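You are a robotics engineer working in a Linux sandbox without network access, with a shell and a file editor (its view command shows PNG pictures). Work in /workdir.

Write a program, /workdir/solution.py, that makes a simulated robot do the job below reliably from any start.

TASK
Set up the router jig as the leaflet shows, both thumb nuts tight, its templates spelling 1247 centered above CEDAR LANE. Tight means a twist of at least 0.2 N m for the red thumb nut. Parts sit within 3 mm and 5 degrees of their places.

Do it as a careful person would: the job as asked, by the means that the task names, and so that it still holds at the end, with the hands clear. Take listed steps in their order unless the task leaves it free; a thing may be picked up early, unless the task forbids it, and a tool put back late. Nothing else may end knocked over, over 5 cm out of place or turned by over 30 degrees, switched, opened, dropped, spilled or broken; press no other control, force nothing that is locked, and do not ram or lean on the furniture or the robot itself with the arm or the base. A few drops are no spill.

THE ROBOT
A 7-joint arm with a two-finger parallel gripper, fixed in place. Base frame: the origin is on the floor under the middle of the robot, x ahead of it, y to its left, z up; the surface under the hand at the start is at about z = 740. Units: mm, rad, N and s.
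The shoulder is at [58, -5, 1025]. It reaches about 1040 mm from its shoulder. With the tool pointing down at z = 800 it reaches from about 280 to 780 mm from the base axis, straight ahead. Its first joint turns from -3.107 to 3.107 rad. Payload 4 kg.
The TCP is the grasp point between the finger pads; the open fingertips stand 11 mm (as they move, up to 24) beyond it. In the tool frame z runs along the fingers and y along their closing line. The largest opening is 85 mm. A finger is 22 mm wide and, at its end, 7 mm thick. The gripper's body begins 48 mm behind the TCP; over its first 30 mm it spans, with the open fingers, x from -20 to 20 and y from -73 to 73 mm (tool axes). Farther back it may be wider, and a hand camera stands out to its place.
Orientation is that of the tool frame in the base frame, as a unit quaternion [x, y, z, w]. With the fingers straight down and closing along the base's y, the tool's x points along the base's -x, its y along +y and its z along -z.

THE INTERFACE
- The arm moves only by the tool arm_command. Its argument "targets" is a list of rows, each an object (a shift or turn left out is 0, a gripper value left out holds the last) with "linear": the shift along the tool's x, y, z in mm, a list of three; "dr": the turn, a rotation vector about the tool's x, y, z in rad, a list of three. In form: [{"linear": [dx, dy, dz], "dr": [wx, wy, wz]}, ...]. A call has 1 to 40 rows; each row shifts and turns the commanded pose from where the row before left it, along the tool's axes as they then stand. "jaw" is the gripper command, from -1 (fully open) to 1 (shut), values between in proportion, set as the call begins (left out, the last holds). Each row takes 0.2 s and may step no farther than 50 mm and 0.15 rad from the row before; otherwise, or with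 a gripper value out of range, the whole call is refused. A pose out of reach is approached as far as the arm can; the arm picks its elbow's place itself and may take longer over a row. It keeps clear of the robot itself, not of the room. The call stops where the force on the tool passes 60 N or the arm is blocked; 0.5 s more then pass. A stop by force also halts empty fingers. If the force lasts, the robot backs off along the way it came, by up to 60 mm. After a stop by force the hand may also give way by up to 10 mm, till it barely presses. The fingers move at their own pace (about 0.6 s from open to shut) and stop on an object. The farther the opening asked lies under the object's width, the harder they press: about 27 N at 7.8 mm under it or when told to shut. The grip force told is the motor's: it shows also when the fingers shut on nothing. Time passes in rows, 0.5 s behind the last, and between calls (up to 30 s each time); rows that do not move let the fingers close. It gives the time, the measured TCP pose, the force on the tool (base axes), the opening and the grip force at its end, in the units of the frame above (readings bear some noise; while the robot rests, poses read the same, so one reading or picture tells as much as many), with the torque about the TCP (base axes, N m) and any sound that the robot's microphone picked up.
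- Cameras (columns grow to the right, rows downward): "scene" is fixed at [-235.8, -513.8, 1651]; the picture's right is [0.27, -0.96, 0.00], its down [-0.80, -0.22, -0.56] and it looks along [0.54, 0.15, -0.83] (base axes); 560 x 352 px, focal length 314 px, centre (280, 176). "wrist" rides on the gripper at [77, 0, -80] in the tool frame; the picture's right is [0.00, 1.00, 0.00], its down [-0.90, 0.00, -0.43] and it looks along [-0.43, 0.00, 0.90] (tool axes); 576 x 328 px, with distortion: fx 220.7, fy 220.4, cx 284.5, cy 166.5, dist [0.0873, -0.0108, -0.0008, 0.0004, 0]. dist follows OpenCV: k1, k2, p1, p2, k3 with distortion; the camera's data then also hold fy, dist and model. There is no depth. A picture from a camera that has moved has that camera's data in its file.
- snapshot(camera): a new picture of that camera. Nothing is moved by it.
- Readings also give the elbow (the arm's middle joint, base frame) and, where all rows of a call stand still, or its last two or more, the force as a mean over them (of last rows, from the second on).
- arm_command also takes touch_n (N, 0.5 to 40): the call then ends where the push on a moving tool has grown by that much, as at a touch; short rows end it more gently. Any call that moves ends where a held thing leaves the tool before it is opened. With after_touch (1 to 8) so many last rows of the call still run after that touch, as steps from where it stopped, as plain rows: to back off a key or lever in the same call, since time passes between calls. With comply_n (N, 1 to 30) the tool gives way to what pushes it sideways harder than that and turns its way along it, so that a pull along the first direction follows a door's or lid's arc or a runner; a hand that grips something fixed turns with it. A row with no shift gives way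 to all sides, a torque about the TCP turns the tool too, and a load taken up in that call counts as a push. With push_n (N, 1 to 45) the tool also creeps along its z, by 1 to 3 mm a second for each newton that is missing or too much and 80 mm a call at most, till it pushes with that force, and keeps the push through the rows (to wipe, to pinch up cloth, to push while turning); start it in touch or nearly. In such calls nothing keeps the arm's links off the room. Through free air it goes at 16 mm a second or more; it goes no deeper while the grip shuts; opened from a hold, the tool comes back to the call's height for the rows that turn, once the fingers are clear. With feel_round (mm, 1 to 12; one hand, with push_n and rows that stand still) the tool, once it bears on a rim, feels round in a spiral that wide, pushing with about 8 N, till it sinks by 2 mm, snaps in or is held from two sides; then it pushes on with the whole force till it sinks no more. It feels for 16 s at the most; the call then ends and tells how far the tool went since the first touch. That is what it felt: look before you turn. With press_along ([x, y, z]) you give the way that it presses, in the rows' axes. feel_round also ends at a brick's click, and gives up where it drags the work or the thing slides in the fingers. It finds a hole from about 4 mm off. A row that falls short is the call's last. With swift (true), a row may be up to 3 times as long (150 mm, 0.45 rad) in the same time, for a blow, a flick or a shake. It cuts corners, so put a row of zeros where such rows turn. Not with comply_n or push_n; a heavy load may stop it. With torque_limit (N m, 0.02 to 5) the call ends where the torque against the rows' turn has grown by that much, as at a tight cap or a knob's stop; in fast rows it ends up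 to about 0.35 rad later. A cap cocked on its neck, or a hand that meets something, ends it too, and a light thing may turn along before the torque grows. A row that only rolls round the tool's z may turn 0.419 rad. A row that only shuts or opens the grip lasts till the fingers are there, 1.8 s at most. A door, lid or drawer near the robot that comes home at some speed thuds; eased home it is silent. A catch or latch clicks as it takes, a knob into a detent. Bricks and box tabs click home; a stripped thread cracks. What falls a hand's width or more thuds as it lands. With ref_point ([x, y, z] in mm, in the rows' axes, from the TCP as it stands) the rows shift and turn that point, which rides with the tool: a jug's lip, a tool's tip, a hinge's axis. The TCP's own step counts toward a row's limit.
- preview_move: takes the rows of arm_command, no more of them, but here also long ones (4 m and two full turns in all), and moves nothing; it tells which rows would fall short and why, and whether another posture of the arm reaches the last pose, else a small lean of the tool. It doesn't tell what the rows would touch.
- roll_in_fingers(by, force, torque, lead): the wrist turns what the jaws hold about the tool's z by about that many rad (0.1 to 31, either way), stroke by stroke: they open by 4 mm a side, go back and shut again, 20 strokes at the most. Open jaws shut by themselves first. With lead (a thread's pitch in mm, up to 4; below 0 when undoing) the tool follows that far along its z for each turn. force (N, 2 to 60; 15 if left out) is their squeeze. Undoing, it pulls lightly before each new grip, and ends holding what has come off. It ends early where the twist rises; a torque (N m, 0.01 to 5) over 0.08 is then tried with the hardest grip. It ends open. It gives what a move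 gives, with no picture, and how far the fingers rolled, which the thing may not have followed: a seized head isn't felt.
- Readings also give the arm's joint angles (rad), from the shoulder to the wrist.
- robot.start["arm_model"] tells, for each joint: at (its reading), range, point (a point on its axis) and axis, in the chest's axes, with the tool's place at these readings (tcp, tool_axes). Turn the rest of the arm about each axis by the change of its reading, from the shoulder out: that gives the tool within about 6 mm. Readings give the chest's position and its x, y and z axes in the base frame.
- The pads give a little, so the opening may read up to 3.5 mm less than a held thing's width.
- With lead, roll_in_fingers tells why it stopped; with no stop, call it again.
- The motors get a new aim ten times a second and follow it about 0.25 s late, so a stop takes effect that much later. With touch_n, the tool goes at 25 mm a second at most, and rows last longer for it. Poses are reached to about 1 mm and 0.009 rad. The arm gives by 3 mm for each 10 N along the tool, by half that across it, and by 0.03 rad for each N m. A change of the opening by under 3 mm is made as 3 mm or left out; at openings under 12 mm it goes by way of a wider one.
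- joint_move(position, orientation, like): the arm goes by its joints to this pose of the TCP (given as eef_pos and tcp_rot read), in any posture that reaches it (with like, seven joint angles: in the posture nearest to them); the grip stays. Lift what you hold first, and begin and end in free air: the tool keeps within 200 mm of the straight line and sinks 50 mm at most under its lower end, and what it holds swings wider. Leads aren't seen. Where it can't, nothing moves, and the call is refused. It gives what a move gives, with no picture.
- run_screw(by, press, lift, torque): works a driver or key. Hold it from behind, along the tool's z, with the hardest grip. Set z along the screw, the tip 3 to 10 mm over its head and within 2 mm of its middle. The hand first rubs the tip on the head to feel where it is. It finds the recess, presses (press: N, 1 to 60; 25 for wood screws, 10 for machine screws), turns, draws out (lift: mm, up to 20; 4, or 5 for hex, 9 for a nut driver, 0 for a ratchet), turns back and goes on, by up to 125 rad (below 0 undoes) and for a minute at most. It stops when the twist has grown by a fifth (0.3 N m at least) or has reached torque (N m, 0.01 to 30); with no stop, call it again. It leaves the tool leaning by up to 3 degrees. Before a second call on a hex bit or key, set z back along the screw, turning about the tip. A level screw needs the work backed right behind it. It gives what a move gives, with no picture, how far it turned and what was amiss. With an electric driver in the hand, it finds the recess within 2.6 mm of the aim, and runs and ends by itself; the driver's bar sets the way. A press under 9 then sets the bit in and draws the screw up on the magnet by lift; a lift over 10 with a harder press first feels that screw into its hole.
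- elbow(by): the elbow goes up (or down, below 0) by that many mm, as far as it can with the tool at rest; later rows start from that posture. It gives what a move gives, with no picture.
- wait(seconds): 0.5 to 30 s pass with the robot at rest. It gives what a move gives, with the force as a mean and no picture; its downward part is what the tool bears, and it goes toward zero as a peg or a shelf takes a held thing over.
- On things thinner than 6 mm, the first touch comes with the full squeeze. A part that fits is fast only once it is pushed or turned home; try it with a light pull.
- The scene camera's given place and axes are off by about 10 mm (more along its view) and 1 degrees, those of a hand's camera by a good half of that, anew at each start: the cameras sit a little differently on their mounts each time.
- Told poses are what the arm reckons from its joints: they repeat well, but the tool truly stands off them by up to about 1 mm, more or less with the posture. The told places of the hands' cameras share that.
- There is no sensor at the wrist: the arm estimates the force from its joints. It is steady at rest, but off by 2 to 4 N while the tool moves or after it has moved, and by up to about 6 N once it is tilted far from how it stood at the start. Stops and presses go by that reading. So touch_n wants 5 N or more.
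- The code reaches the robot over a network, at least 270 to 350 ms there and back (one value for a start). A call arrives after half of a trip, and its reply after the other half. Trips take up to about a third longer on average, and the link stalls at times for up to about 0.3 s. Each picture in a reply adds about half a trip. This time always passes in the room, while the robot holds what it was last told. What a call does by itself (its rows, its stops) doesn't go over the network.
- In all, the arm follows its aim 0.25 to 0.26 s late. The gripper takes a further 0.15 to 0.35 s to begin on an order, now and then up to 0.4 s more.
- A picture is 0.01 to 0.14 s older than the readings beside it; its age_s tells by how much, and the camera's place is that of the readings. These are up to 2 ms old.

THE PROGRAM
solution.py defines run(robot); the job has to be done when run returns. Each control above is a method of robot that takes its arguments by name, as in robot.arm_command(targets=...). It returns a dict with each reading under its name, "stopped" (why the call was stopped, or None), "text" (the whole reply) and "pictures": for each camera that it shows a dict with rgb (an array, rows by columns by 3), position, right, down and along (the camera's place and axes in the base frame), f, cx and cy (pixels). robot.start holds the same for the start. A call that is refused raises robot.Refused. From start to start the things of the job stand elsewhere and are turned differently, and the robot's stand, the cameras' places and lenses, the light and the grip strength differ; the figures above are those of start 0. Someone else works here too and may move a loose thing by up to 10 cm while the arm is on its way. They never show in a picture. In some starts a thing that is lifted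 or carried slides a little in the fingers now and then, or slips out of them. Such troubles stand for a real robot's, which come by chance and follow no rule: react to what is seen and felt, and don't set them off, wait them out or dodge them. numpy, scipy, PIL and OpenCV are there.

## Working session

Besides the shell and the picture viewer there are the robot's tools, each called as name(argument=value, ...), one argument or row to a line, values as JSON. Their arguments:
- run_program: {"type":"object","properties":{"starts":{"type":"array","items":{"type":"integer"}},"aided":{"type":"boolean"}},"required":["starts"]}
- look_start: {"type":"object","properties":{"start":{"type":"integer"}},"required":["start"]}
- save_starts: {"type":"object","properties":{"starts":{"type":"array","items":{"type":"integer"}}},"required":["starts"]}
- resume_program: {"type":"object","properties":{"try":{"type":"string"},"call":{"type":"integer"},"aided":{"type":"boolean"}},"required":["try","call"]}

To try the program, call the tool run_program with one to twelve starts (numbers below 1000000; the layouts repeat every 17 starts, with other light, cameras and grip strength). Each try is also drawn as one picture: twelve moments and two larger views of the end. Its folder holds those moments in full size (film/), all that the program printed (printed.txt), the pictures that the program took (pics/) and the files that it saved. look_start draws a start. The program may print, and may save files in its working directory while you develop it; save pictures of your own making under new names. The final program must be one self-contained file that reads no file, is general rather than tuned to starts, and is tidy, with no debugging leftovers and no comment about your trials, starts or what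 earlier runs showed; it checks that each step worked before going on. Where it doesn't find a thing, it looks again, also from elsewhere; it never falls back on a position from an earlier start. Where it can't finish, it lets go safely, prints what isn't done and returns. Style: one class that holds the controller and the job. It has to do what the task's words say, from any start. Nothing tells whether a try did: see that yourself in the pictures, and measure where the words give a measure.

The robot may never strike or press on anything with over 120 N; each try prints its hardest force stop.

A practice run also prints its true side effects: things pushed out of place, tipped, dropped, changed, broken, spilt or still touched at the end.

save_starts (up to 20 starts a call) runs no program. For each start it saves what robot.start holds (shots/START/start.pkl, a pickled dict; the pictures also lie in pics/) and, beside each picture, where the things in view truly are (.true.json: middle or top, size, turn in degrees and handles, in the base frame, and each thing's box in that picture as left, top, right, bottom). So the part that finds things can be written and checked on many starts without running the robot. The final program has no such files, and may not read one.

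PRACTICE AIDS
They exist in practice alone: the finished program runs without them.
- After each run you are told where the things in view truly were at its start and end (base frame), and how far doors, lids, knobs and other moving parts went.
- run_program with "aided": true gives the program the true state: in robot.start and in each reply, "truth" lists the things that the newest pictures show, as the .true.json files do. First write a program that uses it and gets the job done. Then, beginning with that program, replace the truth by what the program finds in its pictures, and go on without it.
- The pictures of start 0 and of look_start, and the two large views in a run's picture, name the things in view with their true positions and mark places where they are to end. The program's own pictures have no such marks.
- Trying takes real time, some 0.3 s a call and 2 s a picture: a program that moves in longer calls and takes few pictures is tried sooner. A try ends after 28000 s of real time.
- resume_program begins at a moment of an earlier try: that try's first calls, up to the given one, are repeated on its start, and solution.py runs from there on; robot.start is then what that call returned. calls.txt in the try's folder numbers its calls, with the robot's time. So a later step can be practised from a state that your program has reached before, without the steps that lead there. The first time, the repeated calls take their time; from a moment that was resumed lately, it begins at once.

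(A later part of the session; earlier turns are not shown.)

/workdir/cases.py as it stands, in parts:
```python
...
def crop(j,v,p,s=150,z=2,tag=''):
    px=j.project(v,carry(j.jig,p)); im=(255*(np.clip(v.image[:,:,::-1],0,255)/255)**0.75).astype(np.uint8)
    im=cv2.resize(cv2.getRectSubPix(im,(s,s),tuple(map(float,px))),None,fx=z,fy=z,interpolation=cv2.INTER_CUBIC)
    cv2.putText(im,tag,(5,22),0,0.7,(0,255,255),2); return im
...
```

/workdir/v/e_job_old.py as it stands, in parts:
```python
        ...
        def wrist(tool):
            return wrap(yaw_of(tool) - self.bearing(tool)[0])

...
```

run_program(
  starts=[422,423,424,425,426,427,428,429,430,431,432,433],
)

```text
start 422: the program ran to its end; ended at 1862 s after 695 calls; force stops 0; side effects: none; picture: runs/034_start422/film.png
truly, at the start (base frame, mm): router jig bed middle [467.0, -357.0, 775.0], turned -135.0 degrees; narrow pin rail middle [312.0, -179.0, 764.0], turned -134.0 degrees; wide pin rail middle [349.0, -215.0, 764.0], turned -134.0 degrees; narrow pin rail middle [385.0, -250.0, 764.0], turned -134.0 degrees; clamp bar middle [763.0, -151.0, 753.0], turned 135.0 degrees; clamp bar middle [222.0, -713.0, 753.0], turned -67.0 degrees; number one template middle [653.0, -40.0, 753.0], turned -135.0 degrees; number two template middle [193.0, -500.0, 753.0], turned -135.0 degrees; number four template middle [552.0, -25.0, 753.0], turned -135.0 degrees; number seven template middle [108.0, -585.0, 753.0], turned -135.0 degrees; letter c template middle [93.0, -484.0, 753.0], turned -135.0 degrees; letter e template middle [625.0, 86.0, 753.0], turned -129.0 degrees; letter d template middle [233.0, -564.0, 753.0], turned 89.0 degrees; letter a template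 middle [669.0, -142.0, 753.0], turned -135.0 degrees; letter r template middle [135.0, -442.0, 753.0], turned -135.0 degrees; letter l template middle [595.0, 18.0, 753.0], turned -135.0 degrees
truly, at the end (base frame, mm): router jig bed middle [467.0, -357.0, 775.0], turned -135.0 degrees; narrow pin rail middle [425.0, -314.0, 787.0], turned -135.0 degrees; wide pin rail middle [467.0, -356.0, 787.0], turned -135.0 degrees; narrow pin rail middle [510.0, -399.0, 787.0], turned -135.0 degrees; clamp bar middle [613.0, -211.0, 794.0], turned 45.0 degrees; clamp bar middle [322.0, -502.0, 794.0], turned 44.0 degrees; number one template middle [533.0, -345.0, 794.0], turned -135.0 degrees; number two template middle [507.0, -371.0, 794.0], turned -135.0 degrees; number four template middle [481.0, -396.0, 794.0], turned -135.0 degrees; number seven template middle [456.0, -422.0, 794.0], turned -135.0 degrees; letter c template middle [555.0, -215.0, 794.0], turned -135.0 degrees; letter e template middle [530.0, -240.0, 794.0], turned -135.0 degrees; letter d template middle [504.0, -266.0, 794.0], turned -135.0 degrees; letter a template middle [376.0, -393.0, 794.0], turned -135.0 degrees; letter r template middle [453.0, -317.0, 794.0], turned -135.0 degrees; letter l template middle [402.0, -368.0, 794.0], turned -135.0 degrees
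The jig is set up: 1247 above CEDAR LANE, both nuts tight.

start 423: the program ran to its end; ended at 1898 s after 716 calls; force stops 0; side effects: none; picture: runs/034_start423/film.png
truly, at the start (base frame, mm): router jig bed middle [467.0, -357.0, 775.0], turned -135.0 degrees; narrow pin rail middle [289.0, -204.0, 764.0], turned -133.0 degrees; wide pin rail middle [326.0, -239.0, 764.0], turned -133.0 degrees; narrow pin rail middle [363.0, -274.0, 764.0], turned -133.0 degrees; clamp bar middle [852.0, -101.0, 753.0], turned 149.0 degrees; clamp bar middle [238.0, -711.0, 753.0], turned -64.0 degrees; number one template middle [668.0, -38.0, 753.0], turned -133.0 degrees; number two template middle [311.0, -616.0, 753.0], turned -79.0 degrees; number four template middle [541.0, -6.0, 753.0], turned 166.0 degrees; number seven template middle [101.0, -587.0, 753.0], turned -134.0 degrees; letter c template middle [83.0, -487.0, 753.0], turned -134.0 degrees; letter e template middle [611.0, 108.0, 750.0], turned 56.0 degrees; letter d template middle [203.0, -603.0, 753.0], turned -24.0 degrees; letter a template middle [677.0, -152.0, 753.0], turned -54.0 degrees; letter r template middle [124.0, -444.0, 753.0], turned -134.0 degrees; letter l template middle [608.0, 18.0, 753.0], turned -133.0 degrees
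truly, at the end (base frame, mm): router jig bed middle [467.0, -357.0, 775.0], turned -135.0 degrees; narrow pin rail middle [426.0, -315.0, 787.0], turned -135.0 degrees; wide pin rail middle [468.0, -358.0, 787.0], turned -135.0 degrees; narrow pin rail middle [510.0, -400.0, 787.0], turned -135.0 degrees; clamp bar middle [613.0, -212.0, 794.0], turned 45.0 degrees; clamp bar middle [323.0, -502.0, 794.0], turned 45.0 degrees; number one template middle [534.0, -346.0, 794.0], turned -135.0 degrees; number two template middle [507.0, -372.0, 794.0], turned -135.0 degrees; number four template middle [483.0, -397.0, 794.0], turned -135.0 degrees; number seven template middle [456.0, -423.0, 794.0], turned -135.0 degrees; letter c template middle [555.0, -216.0, 794.0], turned -135.0 degrees; letter e template middle [530.0, -242.0, 794.0], turned -135.0 degrees; letter d template middle [505.0, -266.0, 794.0], turned -135.0 degrees; letter a template middle [377.0, -393.0, 794.0], turned -135.0 degrees; letter r template middle [453.0, -318.0, 794.0], turned -135.0 degrees; letter l template middle [403.0, -368.0, 794.0], turned -135.0 degrees
The jig is set up: 1247 above CEDAR LANE, both nuts tight.

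start 424: the program ran to its end; ended at 1832 s after 710 calls; force stops 0; side effects: none; picture: runs/034_start424/film.png
truly, at the start (base frame, mm): router jig bed middle [538.0, -357.0, 775.0], turned -135.0 degrees; narrow pin rail middle [372.0, -191.0, 764.0], turned -135.0 degrees; wide pin rail middle [408.0, -227.0, 764.0], turned -135.0 degrees; narrow pin rail middle [510.0, -217.0, 762.0], turned -136.0 degrees; clamp bar middle [834.0, -151.0, 753.0], turned 135.0 degrees; clamp bar middle [369.0, -671.0, 749.0], turned 135.0 degrees; number one template middle [723.0, -40.0, 753.0], turned -135.0 degrees; number two template middle [264.0, -504.0, 753.0], turned -137.0 degrees; number four template middle [597.0, -44.0, 753.0], turned 46.0 degrees; number seven template middle [175.0, -609.0, 753.0], turned -138.0 degrees; letter c template middle [164.0, -486.0, 753.0], turned -137.0 degrees; letter e template middle [744.0, 89.0, 750.0], turned -148.0 degrees; letter d template middle [314.0, -586.0, 753.0], turned -64.0 degrees; letter a template middle [740.0, -142.0, 753.0], turned -135.0 degrees; letter r template middle [207.0, -445.0, 753.0], turned -137.0 degrees; letter l template middle [650.0, 69.0, 753.0], turned -117.0 degrees
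truly, at the end (base frame, mm): router jig bed middle [538.0, -357.0, 775.0], turned -135.0 degrees; narrow pin rail middle [495.0, -315.0, 787.0], turned -135.0 degrees; wide pin rail middle [537.0, -358.0, 787.0], turned -135.0 degrees; narrow pin rail middle [580.0, -400.0, 787.0], turned -135.0 degrees; clamp bar middle [682.0, -212.0, 794.0], turned 45.0 degrees; clamp bar middle [393.0, -502.0, 794.0], turned -135.0 degrees; number one template middle [603.0, -347.0, 794.0], turned -135.0 degrees; number two template middle [578.0, -372.0, 794.0], turned -135.0 degrees; number four template middle [552.0, -397.0, 794.0], turned -135.0 degrees; number seven template middle [527.0, -422.0, 794.0], turned -135.0 degrees; letter c template middle [625.0, -215.0, 794.0], turned -135.0 degrees; letter e template middle [600.0, -241.0, 794.0], turned -135.0 degrees; letter d template middle [574.0, -266.0, 794.0], turned -135.0 degrees; letter a template middle [446.0, -394.0, 794.0], turned -135.0 degrees; letter r template middle [523.0, -317.0, 794.0], turned -135.0 degrees; letter l template middle [472.0, -369.0, 794.0], turned -135.0 degrees
The jig is set up: 1247 above CEDAR LANE, both nuts tight.

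start 425: the program ran to its end; ended at 1828 s after 667 calls; force stops 0; side effects: none; picture: runs/034_start425/film.png
truly, at the start (base frame, mm): router jig bed middle [397.0, -357.0, 775.0], turned -135.0 degrees; narrow pin rail middle [230.0, -191.0, 764.0], turned -135.0 degrees; wide pin rail middle [266.0, -227.0, 764.0], turned -135.0 degrees; narrow pin rail middle [303.0, -263.0, 764.0], turned -135.0 degrees; clamp bar middle [692.0, -151.0, 753.0], turned 135.0 degrees; clamp bar middle [186.0, -658.0, 753.0], turned 137.0 degrees; number one template middle [582.0, -40.0, 753.0], turned -135.0 degrees; number two template middle [113.0, -508.0, 753.0], turned -133.0 degrees; number four template middle [455.0, -37.0, 753.0], turned 155.0 degrees; number seven template middle [31.0, -596.0, 753.0], turned -133.0 degrees; letter c template middle [29.0, -500.0, 753.0], turned 46.0 degrees; letter e template middle [566.0, 60.0, 753.0], turned -135.0 degrees; letter d template middle [153.0, -594.0, 753.0], turned -78.0 degrees; letter a template middle [598.0, -142.0, 753.0], turned -135.0 degrees; letter r template middle [53.0, -452.0, 753.0], turned -133.0 degrees; letter l template middle [487.0, 57.0, 751.0], turned -159.0 degrees
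truly, at the end (base frame, mm): router jig bed middle [397.0, -358.0, 775.0], turned -135.0 degrees; narrow pin rail middle [354.0, -315.0, 787.0], turned -135.0 degrees; wide pin rail middle [397.0, -357.0, 787.0], turned -135.0 degrees; narrow pin rail middle [439.0, -399.0, 787.0], turned -135.0 degrees; clamp bar middle [542.0, -213.0, 794.0], turned 45.0 degrees; clamp bar middle [252.0, -503.0, 794.0], turned -135.0 degrees; number one template middle [462.0, -346.0, 794.0], turned -135.0 degrees; number two template middle [437.0, -371.0, 794.0], turned -135.0 degrees; number four template middle [412.0, -397.0, 794.0], turned -135.0 degrees; number seven template middle [386.0, -423.0, 794.0], turned -135.0 degrees; letter c template middle [484.0, -216.0, 794.0], turned -135.0 degrees; letter e template middle [459.0, -241.0, 794.0], turned -135.0 degrees; letter d template middle [433.0, -267.0, 794.0], turned -135.0 degrees; letter a template middle [306.0, -394.0, 794.0], turned -135.0 degrees; letter r template middle [382.0, -317.0, 794.0], turned -135.0 degrees; letter l template middle [331.0, -368.0, 794.0], turned -135.0 degrees
The jig is set up: 1247 above CEDAR LANE, both nuts tight.

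start 426: the program ran to its end; ended at 1752 s after 646 calls; force stops 0; side effects: none; picture: runs/034_start426/film.png
truly, at the start (base frame, mm): router jig bed middle [483.0, 78.0, 775.0], turned -90.0 degrees; narrow pin rail middle [258.0, 82.0, 764.0], turned -90.0 degrees; wide pin rail middle [309.0, 83.0, 764.0], turned -90.0 degrees; narrow pin rail middle [360.0, 83.0, 764.0], turned -90.0 degrees; clamp bar middle [554.0, 541.0, 752.0], turned -177.0 degrees; clamp bar middle [546.0, -288.0, 753.0], turned 178.0 degrees; number one template middle [390.0, 433.0, 753.0], turned -90.0 degrees; number two template middle [406.0, -222.0, 753.0], turned 97.0 degrees; number four template middle [308.0, 373.0, 753.0], turned -90.0 degrees; number seven template middle [504.0, -293.0, 753.0], turned -4.0 degrees; letter c template middle [299.0, -243.0, 753.0], turned -158.0 degrees; letter e template middle [289.0, 537.0, 751.0], turned -66.0 degrees; letter d template middle [475.0, -225.0, 753.0], turned -92.0 degrees; letter a template middle [473.0, 373.0, 753.0], turned -90.0 degrees; letter r template middle [381.0, -347.0, 753.0], turned -57.0 degrees; letter l template middle [308.0, 433.0, 753.0], turned -90.0 degrees
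truly, at the end (base frame, mm): router jig bed middle [483.0, 78.0, 775.0], turned -90.0 degrees; narrow pin rail middle [423.0, 79.0, 787.0], turned -90.0 degrees; wide pin rail middle [483.0, 79.0, 787.0], turned -90.0 degrees; narrow pin rail middle [543.0, 78.0, 787.0], turned -90.0 degrees; clamp bar middle [483.0, 283.0, 794.0], turned -90.0 degrees; clamp bar middle [484.0, -127.0, 794.0], turned -90.0 degrees; number one template middle [522.0, 132.0, 794.0], turned -90.0 degrees; number two template middle [522.0, 97.0, 794.0], turned -90.0 degrees; number four template middle [521.0, 60.0, 794.0], turned -90.0 degrees; number seven template middle [521.0, 24.0, 794.0], turned -90.0 degrees; letter c template middle [445.0, 240.0, 794.0], turned -90.0 degrees; letter e template middle [445.0, 204.0, 794.0], turned -89.0 degrees; letter d template middle [445.0, 168.0, 794.0], turned -90.0 degrees; letter a template middle [445.0, -12.0, 794.0], turned -90.0 degrees; letter r template middle [445.0, 96.0, 794.0], turned -90.0 degrees; letter l template middle [445.0, 25.0, 794.0], turned -90.0 degrees
The jig is set up: 1247 above CEDAR LANE, both nuts tight.

start 427: the program ran to its end; ended at 1650 s after 636 calls; force stops 0; side effects: none; picture: runs/034_start427/film.png
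truly, at the start (base frame, mm): router jig bed middle [397.0, -428.0, 775.0], turned -135.0 degrees; narrow pin rail middle [365.0, -125.0, 763.0], turned 44.0 degrees; wide pin rail middle [273.0, -281.0, 764.0], turned -138.0 degrees; narrow pin rail middle [307.0, -319.0, 764.0], turned -138.0 degrees; clamp bar middle [692.0, -221.0, 753.0], turned 135.0 degrees; clamp bar middle [159.0, -782.0, 753.0], turned -162.0 degrees; number one template middle [582.0, -111.0, 753.0], turned -135.0 degrees; number two template middle [108.0, -562.0, 753.0], turned -131.0 degrees; number four template middle [482.0, -96.0, 753.0], turned -135.0 degrees; number seven template middle [77.0, -687.0, 753.0], turned 60.0 degrees; letter c template middle [7.0, -554.0, 753.0], turned -131.0 degrees; letter e template middle [594.0, 20.0, 752.0], turned -90.0 degrees; letter d template middle [142.0, -631.0, 753.0], turned 129.0 degrees; letter a template middle [598.0, -212.0, 753.0], turned -135.0 degrees; letter r template middle [46.0, -509.0, 753.0], turned -131.0 degrees; letter l template middle [524.0, -53.0, 753.0], turned -135.0 degrees
truly, at the end (base frame, mm): router jig bed middle [397.0, -428.0, 775.0], turned -135.0 degrees; narrow pin rail middle [354.0, -386.0, 787.0], turned 45.0 degrees; wide pin rail middle [397.0, -428.0, 787.0], turned -135.0 degrees; narrow pin rail middle [439.0, -471.0, 787.0], turned -135.0 degrees; clamp bar middle [542.0, -283.0, 794.0], turned 45.0 degrees; clamp bar middle [253.0, -573.0, 794.0], turned -135.0 degrees; number one template middle [462.0, -417.0, 794.0], turned -135.0 degrees; number two template middle [436.0, -443.0, 794.0], turned -135.0 degrees; number four template middle [411.0, -468.0, 794.0], turned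 -135.0 degrees; number seven template middle [386.0, -493.0, 794.0], turned -135.0 degrees; letter c template middle [484.0, -286.0, 794.0], turned -135.0 degrees; letter e template middle [458.0, -312.0, 794.0], turned -134.0 degrees; letter d template middle [433.0, -337.0, 794.0], turned -135.0 degrees; letter a template middle [306.0, -464.0, 794.0], turned -135.0 degrees; letter r template middle [382.0, -389.0, 794.0], turned -135.0 degrees; letter l template middle [331.0, -439.0, 794.0], turned -135.0 degrees
The jig is set up: 1247 above CEDAR LANE, both nuts tight.

start 428: the program ran to its end; ended at 1857 s after 695 calls; force stops 0; side effects: none; picture: runs/034_start428/film.png
truly, at the start (base frame, mm): router jig bed middle [397.0, -357.0, 775.0], turned -135.0 degrees; narrow pin rail middle [214.0, -197.0, 764.0], turned -132.0 degrees; wide pin rail middle [252.0, -231.0, 764.0], turned -132.0 degrees; narrow pin rail middle [290.0, -265.0, 764.0], turned -132.0 degrees; clamp bar middle [692.0, -151.0, 753.0], turned 135.0 degrees; clamp bar middle [204.0, -688.0, 752.0], turned 115.0 degrees; number one template middle [582.0, -40.0, 753.0], turned -135.0 degrees; number two template middle [122.0, -500.0, 753.0], turned -135.0 degrees; number four template middle [482.0, -25.0, 753.0], turned -135.0 degrees; number seven template middle [-9.0, -567.0, 753.0], turned -31.0 degrees; letter c template middle [22.0, -484.0, 753.0], turned -135.0 degrees; letter e template middle [589.0, 71.0, 753.0], turned -55.0 degrees; letter d template middle [163.0, -600.0, 753.0], turned 41.0 degrees; letter a template middle [591.0, -149.0, 753.0], turned -67.0 degrees; letter r template middle [64.0, -442.0, 753.0], turned -135.0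 degrees; letter l template middle [489.0, 55.0, 752.0], turned 49.0 degrees
truly, at the end (base frame, mm): router jig bed middle [397.0, -357.0, 775.0], turned -135.0 degrees; narrow pin rail middle [355.0, -315.0, 787.0], turned -135.0 degrees; wide pin rail middle [397.0, -357.0, 787.0], turned -135.0 degrees; narrow pin rail middle [440.0, -399.0, 787.0], turned -135.0 degrees; clamp bar middle [542.0, -211.0, 794.0], turned 45.0 degrees; clamp bar middle [252.0, -502.0, 794.0], turned -135.0 degrees; number one template middle [462.0, -346.0, 794.0], turned -135.0 degrees; number two template middle [437.0, -372.0, 794.0], turned -134.0 degrees; number four template middle [411.0, -397.0, 794.0], turned -135.0 degrees; number seven template middle [386.0, -422.0, 794.0], turned -135.0 degrees; letter c template middle [484.0, -215.0, 794.0], turned -135.0 degrees; letter e template middle [459.0, -240.0, 794.0], turned -135.0 degrees; letter d template middle [433.0, -266.0, 794.0], turned -135.0 degrees; letter a template middle [408.0, -292.0, 794.0], turned -135.0 degrees; letter r template middle [383.0, -317.0, 794.0], turned -135.0 degrees; letter l template middle [332.0, -368.0, 794.0], turned -135.0 degrees
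The jig is set up: 1247 above CEDAR LANE, both nuts tight.

start 429: the program ran to its end; ended at 1916 s after 700 calls; force stops 0; side effects: none; picture: runs/034_start429/film.png
truly, at the start (base frame, mm): router jig bed middle [483.0, 78.0, 775.0], turned -90.0 degrees; narrow pin rail middle [258.0, 64.0, 764.0], turned -91.0 degrees; wide pin rail middle [309.0, 64.0, 764.0], turned -91.0 degrees; narrow pin rail middle [360.0, 63.0, 764.0], turned -91.0 degrees; clamp bar middle [550.0, 499.0, 753.0], turned 172.0 degrees; clamp bar middle [546.0, -277.0, 753.0], turned -180.0 degrees; number one template middle [390.0, 433.0, 753.0], turned -90.0 degrees; number two template middle [358.0, -208.0, 753.0], turned 171.0 degrees; number four template middle [308.0, 373.0, 753.0], turned -90.0 degrees; number seven template middle [390.0, -337.0, 753.0], turned -90.0 degrees; letter c template middle [287.0, -258.0, 753.0], turned -116.0 degrees; letter e template middle [260.0, 490.0, 753.0], turned -75.0 degrees; letter d template middle [471.0, -286.0, 753.0], turned -74.0 degrees; letter a template middle [520.0, 342.0, 753.0], turned -100.0 degrees; letter r template middle [462.0, -210.0, 753.0], turned 33.0 degrees; letter l template middle [308.0, 433.0, 753.0], turned -90.0 degrees
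truly, at the end (base frame, mm): router jig bed middle [483.0, 78.0, 775.0], turned -90.0 degrees; narrow pin rail middle [423.0, 77.0, 787.0], turned -90.0 degrees; wide pin rail middle [482.0, 77.0, 787.0], turned -90.0 degrees; narrow pin rail middle [543.0, 77.0, 787.0], turned -90.0 degrees; clamp bar middle [484.0, 283.0, 794.0], turned 90.0 degrees; clamp bar middle [482.0, -126.0, 794.0], turned -90.0 degrees; number one template middle [521.0, 132.0, 794.0], turned -90.0 degrees; number two template middle [521.0, 96.0, 794.0], turned -90.0 degrees; number four template middle [521.0, 60.0, 794.0], turned -90.0 degrees; number seven template middle [521.0, 24.0, 794.0], turned -90.0 degrees; letter c template middle [445.0, 240.0, 794.0], turned -90.0 degrees; letter e template middle [445.0, 204.0, 794.0], turned -90.0 degrees; letter d template middle [445.0, 167.0, 794.0], turned -90.0 degrees; letter a template middle [445.0, -12.0, 794.0], turned -90.0 degrees; letter r template middle [445.0, 96.0, 794.0], turned -90.0 degrees; letter l template middle [445.0, 24.0, 794.0], turned -90.0 degrees
The jig is set up: 1247 above CEDAR LANE, both nuts tight.

start 430: the program ran to its end; ended at 1919 s after 716 calls; force stops 0; side effects: none; picture: runs/034_start430/film.png
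truly, at the start (base frame, mm): router jig bed middle [361.0, -392.0, 775.0], turned -135.0 degrees; narrow pin rail middle [194.0, -239.0, 764.0], turned -134.0 degrees; wide pin rail middle [231.0, -275.0, 764.0], turned -134.0 degrees; narrow pin rail middle [268.0, -310.0, 764.0], turned -134.0 degrees; clamp bar middle [657.0, -186.0, 753.0], turned 135.0 degrees; clamp bar middle [132.0, -753.0, 753.0], turned 44.0 degrees; number one template middle [547.0, -76.0, 753.0], turned -135.0 degrees; number two template middle [190.0, -653.0, 753.0], turned 7.0 degrees; number four template middle [446.0, -60.0, 753.0], turned -135.0 degrees; number seven template middle [28.0, -672.0, 753.0], turned -28.0 degrees; letter c template middle [-13.0, -520.0, 753.0], turned -135.0 degrees; letter e template middle [530.0, 43.0, 753.0], turned 93.0 degrees; letter d template middle [146.0, -594.0, 753.0], turned -135.0 degrees; letter a template middle [552.0, -174.0, 753.0], turned -74.0 degrees; letter r template middle [29.0, -477.0, 753.0], turned -135.0 degrees; letter l template middle [468.0, 0.0, 753.0], turned 42.0 degrees
truly, at the end (base frame, mm): router jig bed middle [361.0, -393.0, 775.0], turned -135.0 degrees; narrow pin rail middle [319.0, -350.0, 787.0], turned -135.0 degrees; wide pin rail middle [360.0, -393.0, 787.0], turned -135.0 degrees; narrow pin rail middle [402.0, -434.0, 787.0], turned -135.0 degrees; clamp bar middle [506.0, -247.0, 794.0], turned -135.0 degrees; clamp bar middle [217.0, -538.0, 794.0], turned 45.0 degrees; number one template middle [426.0, -381.0, 794.0], turned -135.0 degrees; number two template middle [401.0, -407.0, 794.0], turned -135.0 degrees; number four template middle [375.0, -432.0, 794.0], turned -135.0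 degrees; number seven template middle [350.0, -458.0, 794.0], turned -135.0 degrees; letter c template middle [448.0, -250.0, 794.0], turned -135.0 degrees; letter e template middle [423.0, -277.0, 794.0], turned -135.0 degrees; letter d template middle [398.0, -302.0, 794.0], turned -135.0 degrees; letter a template middle [270.0, -429.0, 794.0], turned -135.0 degrees; letter r template middle [346.0, -352.0, 794.0], turned -135.0 degrees; letter l template middle [295.0, -403.0, 794.0], turned -135.0 degrees
The jig is set up: 1247 above CEDAR LANE, both nuts tight.

start 431: the program ran to its end; ended at 1766 s after 653 calls; force stops 0; side effects: none; picture: runs/034_start431/film.png
truly, at the start (base frame, mm): router jig bed middle [413.0, -365.0, 775.0], turned -135.0 degrees; narrow pin rail middle [213.0, -198.0, 764.0], turned -136.0 degrees; wide pin rail middle [248.0, -234.0, 764.0], turned -136.0 degrees; narrow pin rail middle [284.0, -271.0, 764.0], turned -136.0 degrees; clamp bar middle [755.0, -112.0, 753.0], turned -74.0 degrees; clamp bar middle [190.0, -653.0, 753.0], turned 135.0 degrees; number one template middle [582.0, -40.0, 753.0], turned -135.0 degrees; number two template middle [122.0, -500.0, 753.0], turned -135.0 degrees; number four template middle [432.0, -32.0, 751.0], turned 40.0 degrees; number seven template middle [0.0, -561.0, 753.0], turned -126.0 degrees; letter c template middle [22.0, -484.0, 753.0], turned -135.0 degrees; letter e template middle [561.0, 107.0, 753.0], turned 131.0 degrees; letter d template middle [50.0, -620.0, 753.0], turned 148.0 degrees; letter a template middle [598.0, -142.0, 753.0], turned -135.0 degrees; letter r template middle [64.0, -442.0, 753.0], turned -135.0 degrees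; letter l template middle [482.0, 18.0, 753.0], turned 175.0 degrees
truly, at the end (base frame, mm): router jig bed middle [413.0, -365.0, 775.0], turned -135.0 degrees; narrow pin rail middle [371.0, -324.0, 787.0], turned -135.0 degrees; wide pin rail middle [413.0, -365.0, 787.0], turned -135.0 degrees; narrow pin rail middle [456.0, -408.0, 787.0], turned -135.0 degrees; clamp bar middle [557.0, -220.0, 794.0], turned -135.0 degrees; clamp bar middle [269.0, -511.0, 794.0], turned -135.0 degrees; number one template middle [478.0, -354.0, 794.0], turned -135.0 degrees; number two template middle [452.0, -380.0, 794.0], turned -135.0 degrees; number four template middle [427.0, -406.0, 794.0], turned -135.0 degrees; number seven template middle [402.0, -431.0, 794.0], turned -135.0 degrees; letter c template middle [500.0, -223.0, 794.0], turned -135.0 degrees; letter e template middle [475.0, -249.0, 794.0], turned -135.0 degrees; letter d template middle [449.0, -274.0, 794.0], turned -135.0 degrees; letter a template middle [322.0, -402.0, 794.0], turned -135.0 degrees; letter r template middle [399.0, -325.0, 794.0], turned -135.0 degrees; letter l template middle [348.0, -376.0, 794.0], turned -135.0 degrees
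The jig is set up: 1247 above CEDAR LANE, both nuts tight.

start 432: the program ran to its end; ended at 1567 s after 591 calls; force stops 0; side effects: none; picture: runs/034_start432/film.png
truly, at the start (base frame, mm): router jig bed middle [397.0, -428.0, 775.0], turned -135.0 degrees; narrow pin rail middle [235.0, -247.0, 764.0], turned -137.0 degrees; wide pin rail middle [269.0, -285.0, 764.0], turned -137.0 degrees; narrow pin rail middle [304.0, -323.0, 764.0], turned -137.0 degrees; clamp bar middle [731.0, -240.0, 752.0], turned -172.0 degrees; clamp bar middle [194.0, -713.0, 753.0], turned 139.0 degrees; number one template middle [592.0, -87.0, 753.0], turned -90.0 degrees; number two template middle [116.0, -565.0, 753.0], turned -131.0 degrees; number four template middle [482.0, -96.0, 753.0], turned -135.0 degrees; number seven template middle [40.0, -686.0, 753.0], turned 139.0 degrees; letter c template middle [15.0, -556.0, 753.0], turned -131.0 degrees; letter e template middle [612.0, 4.0, 751.0], turned 170.0 degrees; letter d template middle [179.0, -620.0, 753.0], turned -131.0 degrees; letter a template middle [598.0, -212.0, 753.0], turned -135.0 degrees; letter r template middle [55.0, -511.0, 753.0], turned -131.0 degrees; letter l template middle [524.0, -53.0, 753.0], turned -135.0 degrees
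truly, at the end (base frame, mm): router jig bed middle [396.0, -428.0, 775.0], turned -135.0 degrees; narrow pin rail middle [354.0, -386.0, 787.0], turned -135.0 degrees; wide pin rail middle [397.0, -428.0, 787.0], turned -135.0 degrees; narrow pin rail middle [439.0, -471.0, 787.0], turned -135.0 degrees; clamp bar middle [542.0, -283.0, 794.0], turned -135.0 degrees; clamp bar middle [252.0, -574.0, 794.0], turned -135.0 degrees; number one template middle [462.0, -417.0, 794.0], turned -135.0 degrees; number two template middle [437.0, -443.0, 794.0], turned -135.0 degrees; number four template middle [411.0, -468.0, 794.0], turned -135.0 degrees; number seven template middle [385.0, -494.0, 794.0], turned -135.0 degrees; letter c template middle [484.0, -286.0, 794.0], turned -135.0 degrees; letter e template middle [458.0, -312.0, 794.0], turned -135.0 degrees; letter d template middle [433.0, -337.0, 794.0], turned -135.0 degrees; letter a template middle [306.0, -465.0, 794.0], turned -135.0 degrees; letter r template middle [382.0, -388.0, 794.0], turned -135.0 degrees; letter l template middle [331.0, -439.0, 794.0], turned -135.0 degrees
The jig is set up: 1247 above CEDAR LANE, both nuts tight.

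start 433: the program ran to its end; ended at 1810 s after 658 calls; force stops 0; side effects: none; picture: runs/034_start433/film.png
truly, at the start (base frame, mm): router jig bed middle [432.0, -322.0, 775.0], turned -135.0 degrees; narrow pin rail middle [259.0, -172.0, 764.0], turned -136.0 degrees; wide pin rail middle [295.0, -209.0, 764.0], turned -136.0 degrees; narrow pin rail middle [330.0, -246.0, 764.0], turned -136.0 degrees; clamp bar middle [785.0, -89.0, 753.0], turned -55.0 degrees; clamp bar middle [240.0, -632.0, 753.0], turned 136.0 degrees; number one template middle [617.0, -5.0, 753.0], turned -135.0 degrees; number two template middle [170.0, -480.0, 753.0], turned -134.0 degrees; number four template middle [501.0, 14.0, 753.0], turned 123.0 degrees; number seven template middle [86.0, -566.0, 753.0], turned -134.0 degrees; letter c template middle [69.0, -466.0, 753.0], turned -134.0 degrees; letter e template middle [590.0, 166.0, 750.0], turned -158.0 degrees; letter d template middle [214.0, -581.0, 753.0], turned -59.0 degrees; letter a template middle [634.0, -106.0, 753.0], turned -135.0 degrees; letter r template middle [72.0, -386.0, 751.0], turned -37.0 degrees; letter l template middle [574.0, 79.0, 753.0], turned -170.0 degrees
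truly, at the end (base frame, mm): router jig bed middle [432.0, -322.0, 775.0], turned -135.0 degrees; narrow pin rail middle [390.0, -279.0, 787.0], turned -135.0 degrees; wide pin rail middle [432.0, -323.0, 787.0], turned -135.0 degrees; narrow pin rail middle [475.0, -364.0, 787.0], turned -135.0 degrees; clamp bar middle [578.0, -177.0, 794.0], turned -135.0 degrees; clamp bar middle [288.0, -467.0, 794.0], turned -135.0 degrees; number one template middle [497.0, -311.0, 794.0], turned -135.0 degrees; number two template middle [472.0, -336.0, 794.0], turned -135.0 degrees; number four template middle [446.0, -362.0, 794.0], turned -135.0 degrees; number seven template middle [421.0, -387.0, 794.0], turned -135.0 degrees; letter c template middle [519.0, -180.0, 794.0], turned -135.0 degrees; letter e template middle [494.0, -206.0, 794.0], turned -135.0 degrees; letter d template middle [468.0, -231.0, 794.0], turned -135.0 degrees; letter a template middle [341.0, -359.0, 794.0], turned -135.0 degrees; letter r template middle [418.0, -282.0, 794.0], turned -136.0 degrees; letter l template middle [367.0, -333.0, 794.0], turned -135.0 degrees
The jig is set up: 1247 above CEDAR LANE, both nuts tight.
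```

```bash
cd /workdir && cmp solution.py job.py && ls runs/034_start422 && head -5 runs/034_start422/calls.txt && tail -3 runs/034_start422/calls.txt && cat t51.py
```

```text
calls.txt
film
film.png
pics
printed.txt
solution.py
1 0.2 s snapshot
2 8.7 s joint_move
3 8.9 s snapshot
4 15.5 s joint_move
5 15.8 s snapshot
693 1858.2 s arm_command
694 1858.4 s snapshot
695 1862.3 s arm_command
import glob,re,collections
picks=collections.Counter(); out=[]
for f in sorted(glob.glob('runs/0*_start*/log.txt')):
    L=open(f).read().split('\n'); kind=None; since=0; t0=0; last=''
    for i,l in enumerate(L):
        m=re.search(r'> pick \[<([a-z ]+?)( [A-Z0-9])? \(',l)
        if m: kind=m.group(1); picks[kind]+=1; calls=[]
        m=re.match(r' *#(\d+) (\d+)s (\S+)',l)
        if m and kind: calls.append(m.group(3).replace('arm_command','ac')); num=m.group(1)
        if 'held thing left' in l and 'TEXT' in l:
            if any('DROP' in x for x in L[i:i+4]): continue
            nxt=[x.strip()[:70] for x in L[i:i+400] if re.search('< locate|nowhere',x)][:1]
            out.append('%s #%s %s after %s | %s | %s'%(f[5:-8],num,kind,' '.join(calls[-5:]),re.search(r'row \d+|$',l).group(0),nxt))
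print(picks); 
for o in out:
    if 'rail' in o or 'bar' in o or 'nut' in o: print(o[:210])
print(len(out))
```

View /workdir/runs/034_start433/film.png

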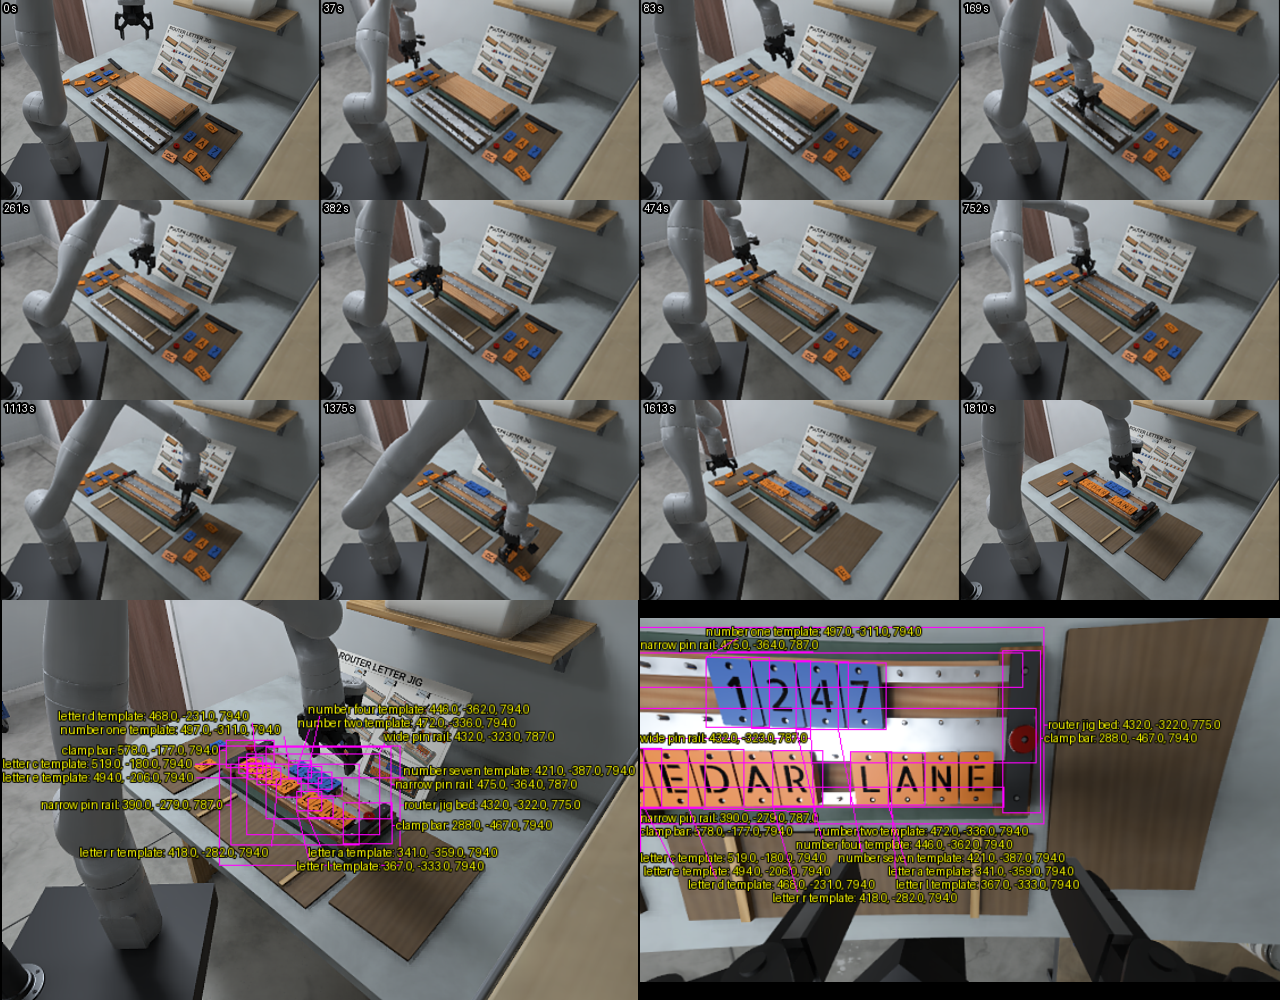

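```bash
cd /workdir && cat runs/034_start*/calls.txt | cut -d' ' -f4- | sort | uniq -c | sort -rn | head; ls runs/034_start422/pics | tail -5; ls runs/034_start422/film
cat > chk.py <<'X'
"""dev: deviation of reported true end positions from the nominal places"""
import numpy as np, sys
COL=36*(np.arange(10)-4.5)
def check(tag,yaw,nums):
    p=np.reshape(nums,(-1,2)).astype(float); bed=p[0]
    a=np.radians(yaw); R=np.array([[np.cos(a),-np.sin(a)],[np.sin(a),np.cos(a)]])
    loc=(p[1:]-bed)@R
    opts=[[(0,60),(0,-60)],[(0,0)],[(0,60),(0,-60)],[(205,0),(-205,0)],[(205,0),(-205,0)]]
    opts+=[[(COL[k],38.5)] for k in (3,4,5,6)]
    opts+=[[(COL[k],-38.5) for k in ks] for ks in ((0,),(1,9),(2,),(3,7),(4,),(6,))]
    d=[min(np.hypot(*(l-o)) for o in os) for l,os in zip(loc,opts)]
    print(tag,'worst %.1f mm'%max(d))
if __name__=='__main__':
    for line in sys.stdin:
        v=line.split()
        if v: check(v[0],float(v[1]),list(map(float,v[2:])))
X
python3 chk.py <<'X'
422 -135 467 -357 425 -314 467 -356 510 -399 613 -211 322 -502 533 -345 507 -371 481 -396 456 -422 555 -215 530 -240 504 -266 376 -393 453 -317 402 -368
423 -135 467 -357 426 -315 468 -358 510 -400 613 -212 323 -502 534 -346 507 -372 483 -397 456 -423 555 -216 530 -242 505 -266 377 -393 453 -318 403 -368
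424 -135 538 -357 495 -315 537 -358 580 -400 682 -212 393 -502 603 -347 578 -372 552 -397 527 -422 625 -215 600 -241 574 -266 446 -394 523 -317 472 -369
425 -135 397 -358 354 -315 397 -357 439 -399 542 -213 252 -503 462 -346 437 -371 412 -397 386 -423 484 -216 459 -241 433 -267 306 -394 382 -317 331 -368
426 -90 483 78 423 79 483 79 543 78 483 283 484 -127 522 132 522 97 521 60 521 24 445 240 445 204 445 168 445 -12 445 96 445 25
427 -135 397 -428 354 -386 397 -428 439 -471 542 -283 253 -573 462 -417 436 -443 411 -468 386 -493 484 -286 458 -312 433 -337 306 -464 382 -389 331 -439
428 -135 397 -357 355 -315 397 -357 440 -399 542 -211 252 -502 462 -346 437 -372 411 -397 386 -422 484 -215 459 -240 433 -266 408 -292 383 -317 332 -368
429 -90 483 78 423 77 482 77 543 77 484 283 482 -126 521 132 521 96 521 60 521 24 445 240 445 204 445 167 445 -12 445 96 445 24
430 -135 361 -393 319 -350 360 -393 402 -434 506 -247 217 -538 426 -381 401 -407 375 -432 350 -458 448 -250 423 -277 398 -302 270 -429 346 -352 295 -403
431 -135 413 -365 371 -324 413 -365 456 -408 557 -220 269 -511 478 -354 452 -380 427 -406 402 -431 500 -223 475 -249 449 -274 322 -402 399 -325 348 -376
432 -135 396 -428 354 -386 397 -428 439 -471 542 -283 252 -574 462 -417 437 -443 411 -468 385 -494 484 -286 458 -312 433 -337 306 -465 382 -388 331 -439
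433 -135 432 -322 390 -279 432 -323 475 -364 578 -177 288 -467 497 -311 472 -336 446 -362 421 -387 519 -180 494 -206 468 -231 341 -359 418 -282 367 -333
X
python3 - <<'X'
import glob,numpy as np
from PIL import Image,ImageDraw
rows=[]
for d in sorted(glob.glob('/workdir/runs/034_start*')):
    ps=sorted(glob.glob(d+'/pics/*wrist.png'))
    ims=[Image.open(p).convert('RGB').crop((60,0,520,250)).resize((368,200)) for p in (ps[-4],ps[-1])]
    im=Image.new('RGB',(740,200)); im.paste(ims[0],(0,0)); im.paste(ims[1],(370,0)); ImageDraw.Draw(im).text((4,4),d[-3:],fill='yellow'); rows.append(im)
S=Image.new('RGB',(1480,1200))
for k,r in enumerate(rows): S.paste(r,(740*(k%2),200*(k//2)))
S.save('/workdir/v/ends034.png')
X
```

```text
   4606 arm_command
   2239 snapshot
   1166 joint_move
     72 roll_in_fingers
745_wrist.png
747_wrist.json
747_wrist.png
749_wrist.json
749_wrist.png
00_0s.png
01_41s.png
02_89s.png
03_183s.png
04_261s.png
05_372s.png
06_517s.png
07_832s.png
08_1173s.png
09_1371s.png
10_1612s.png
11_1862s.png
422 worst 1.5 mm
423 worst 1.7 mm
424 worst 1.4 mm
425 worst 1.5 mm
426 worst 1.1 mm
427 worst 1.1 mm
428 worst 1.0 mm
429 worst 1.4 mm
430 worst 2.0 mm
431 worst 1.5 mm
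432 worst 1.4 mm
433 worst 1.0 mm
```

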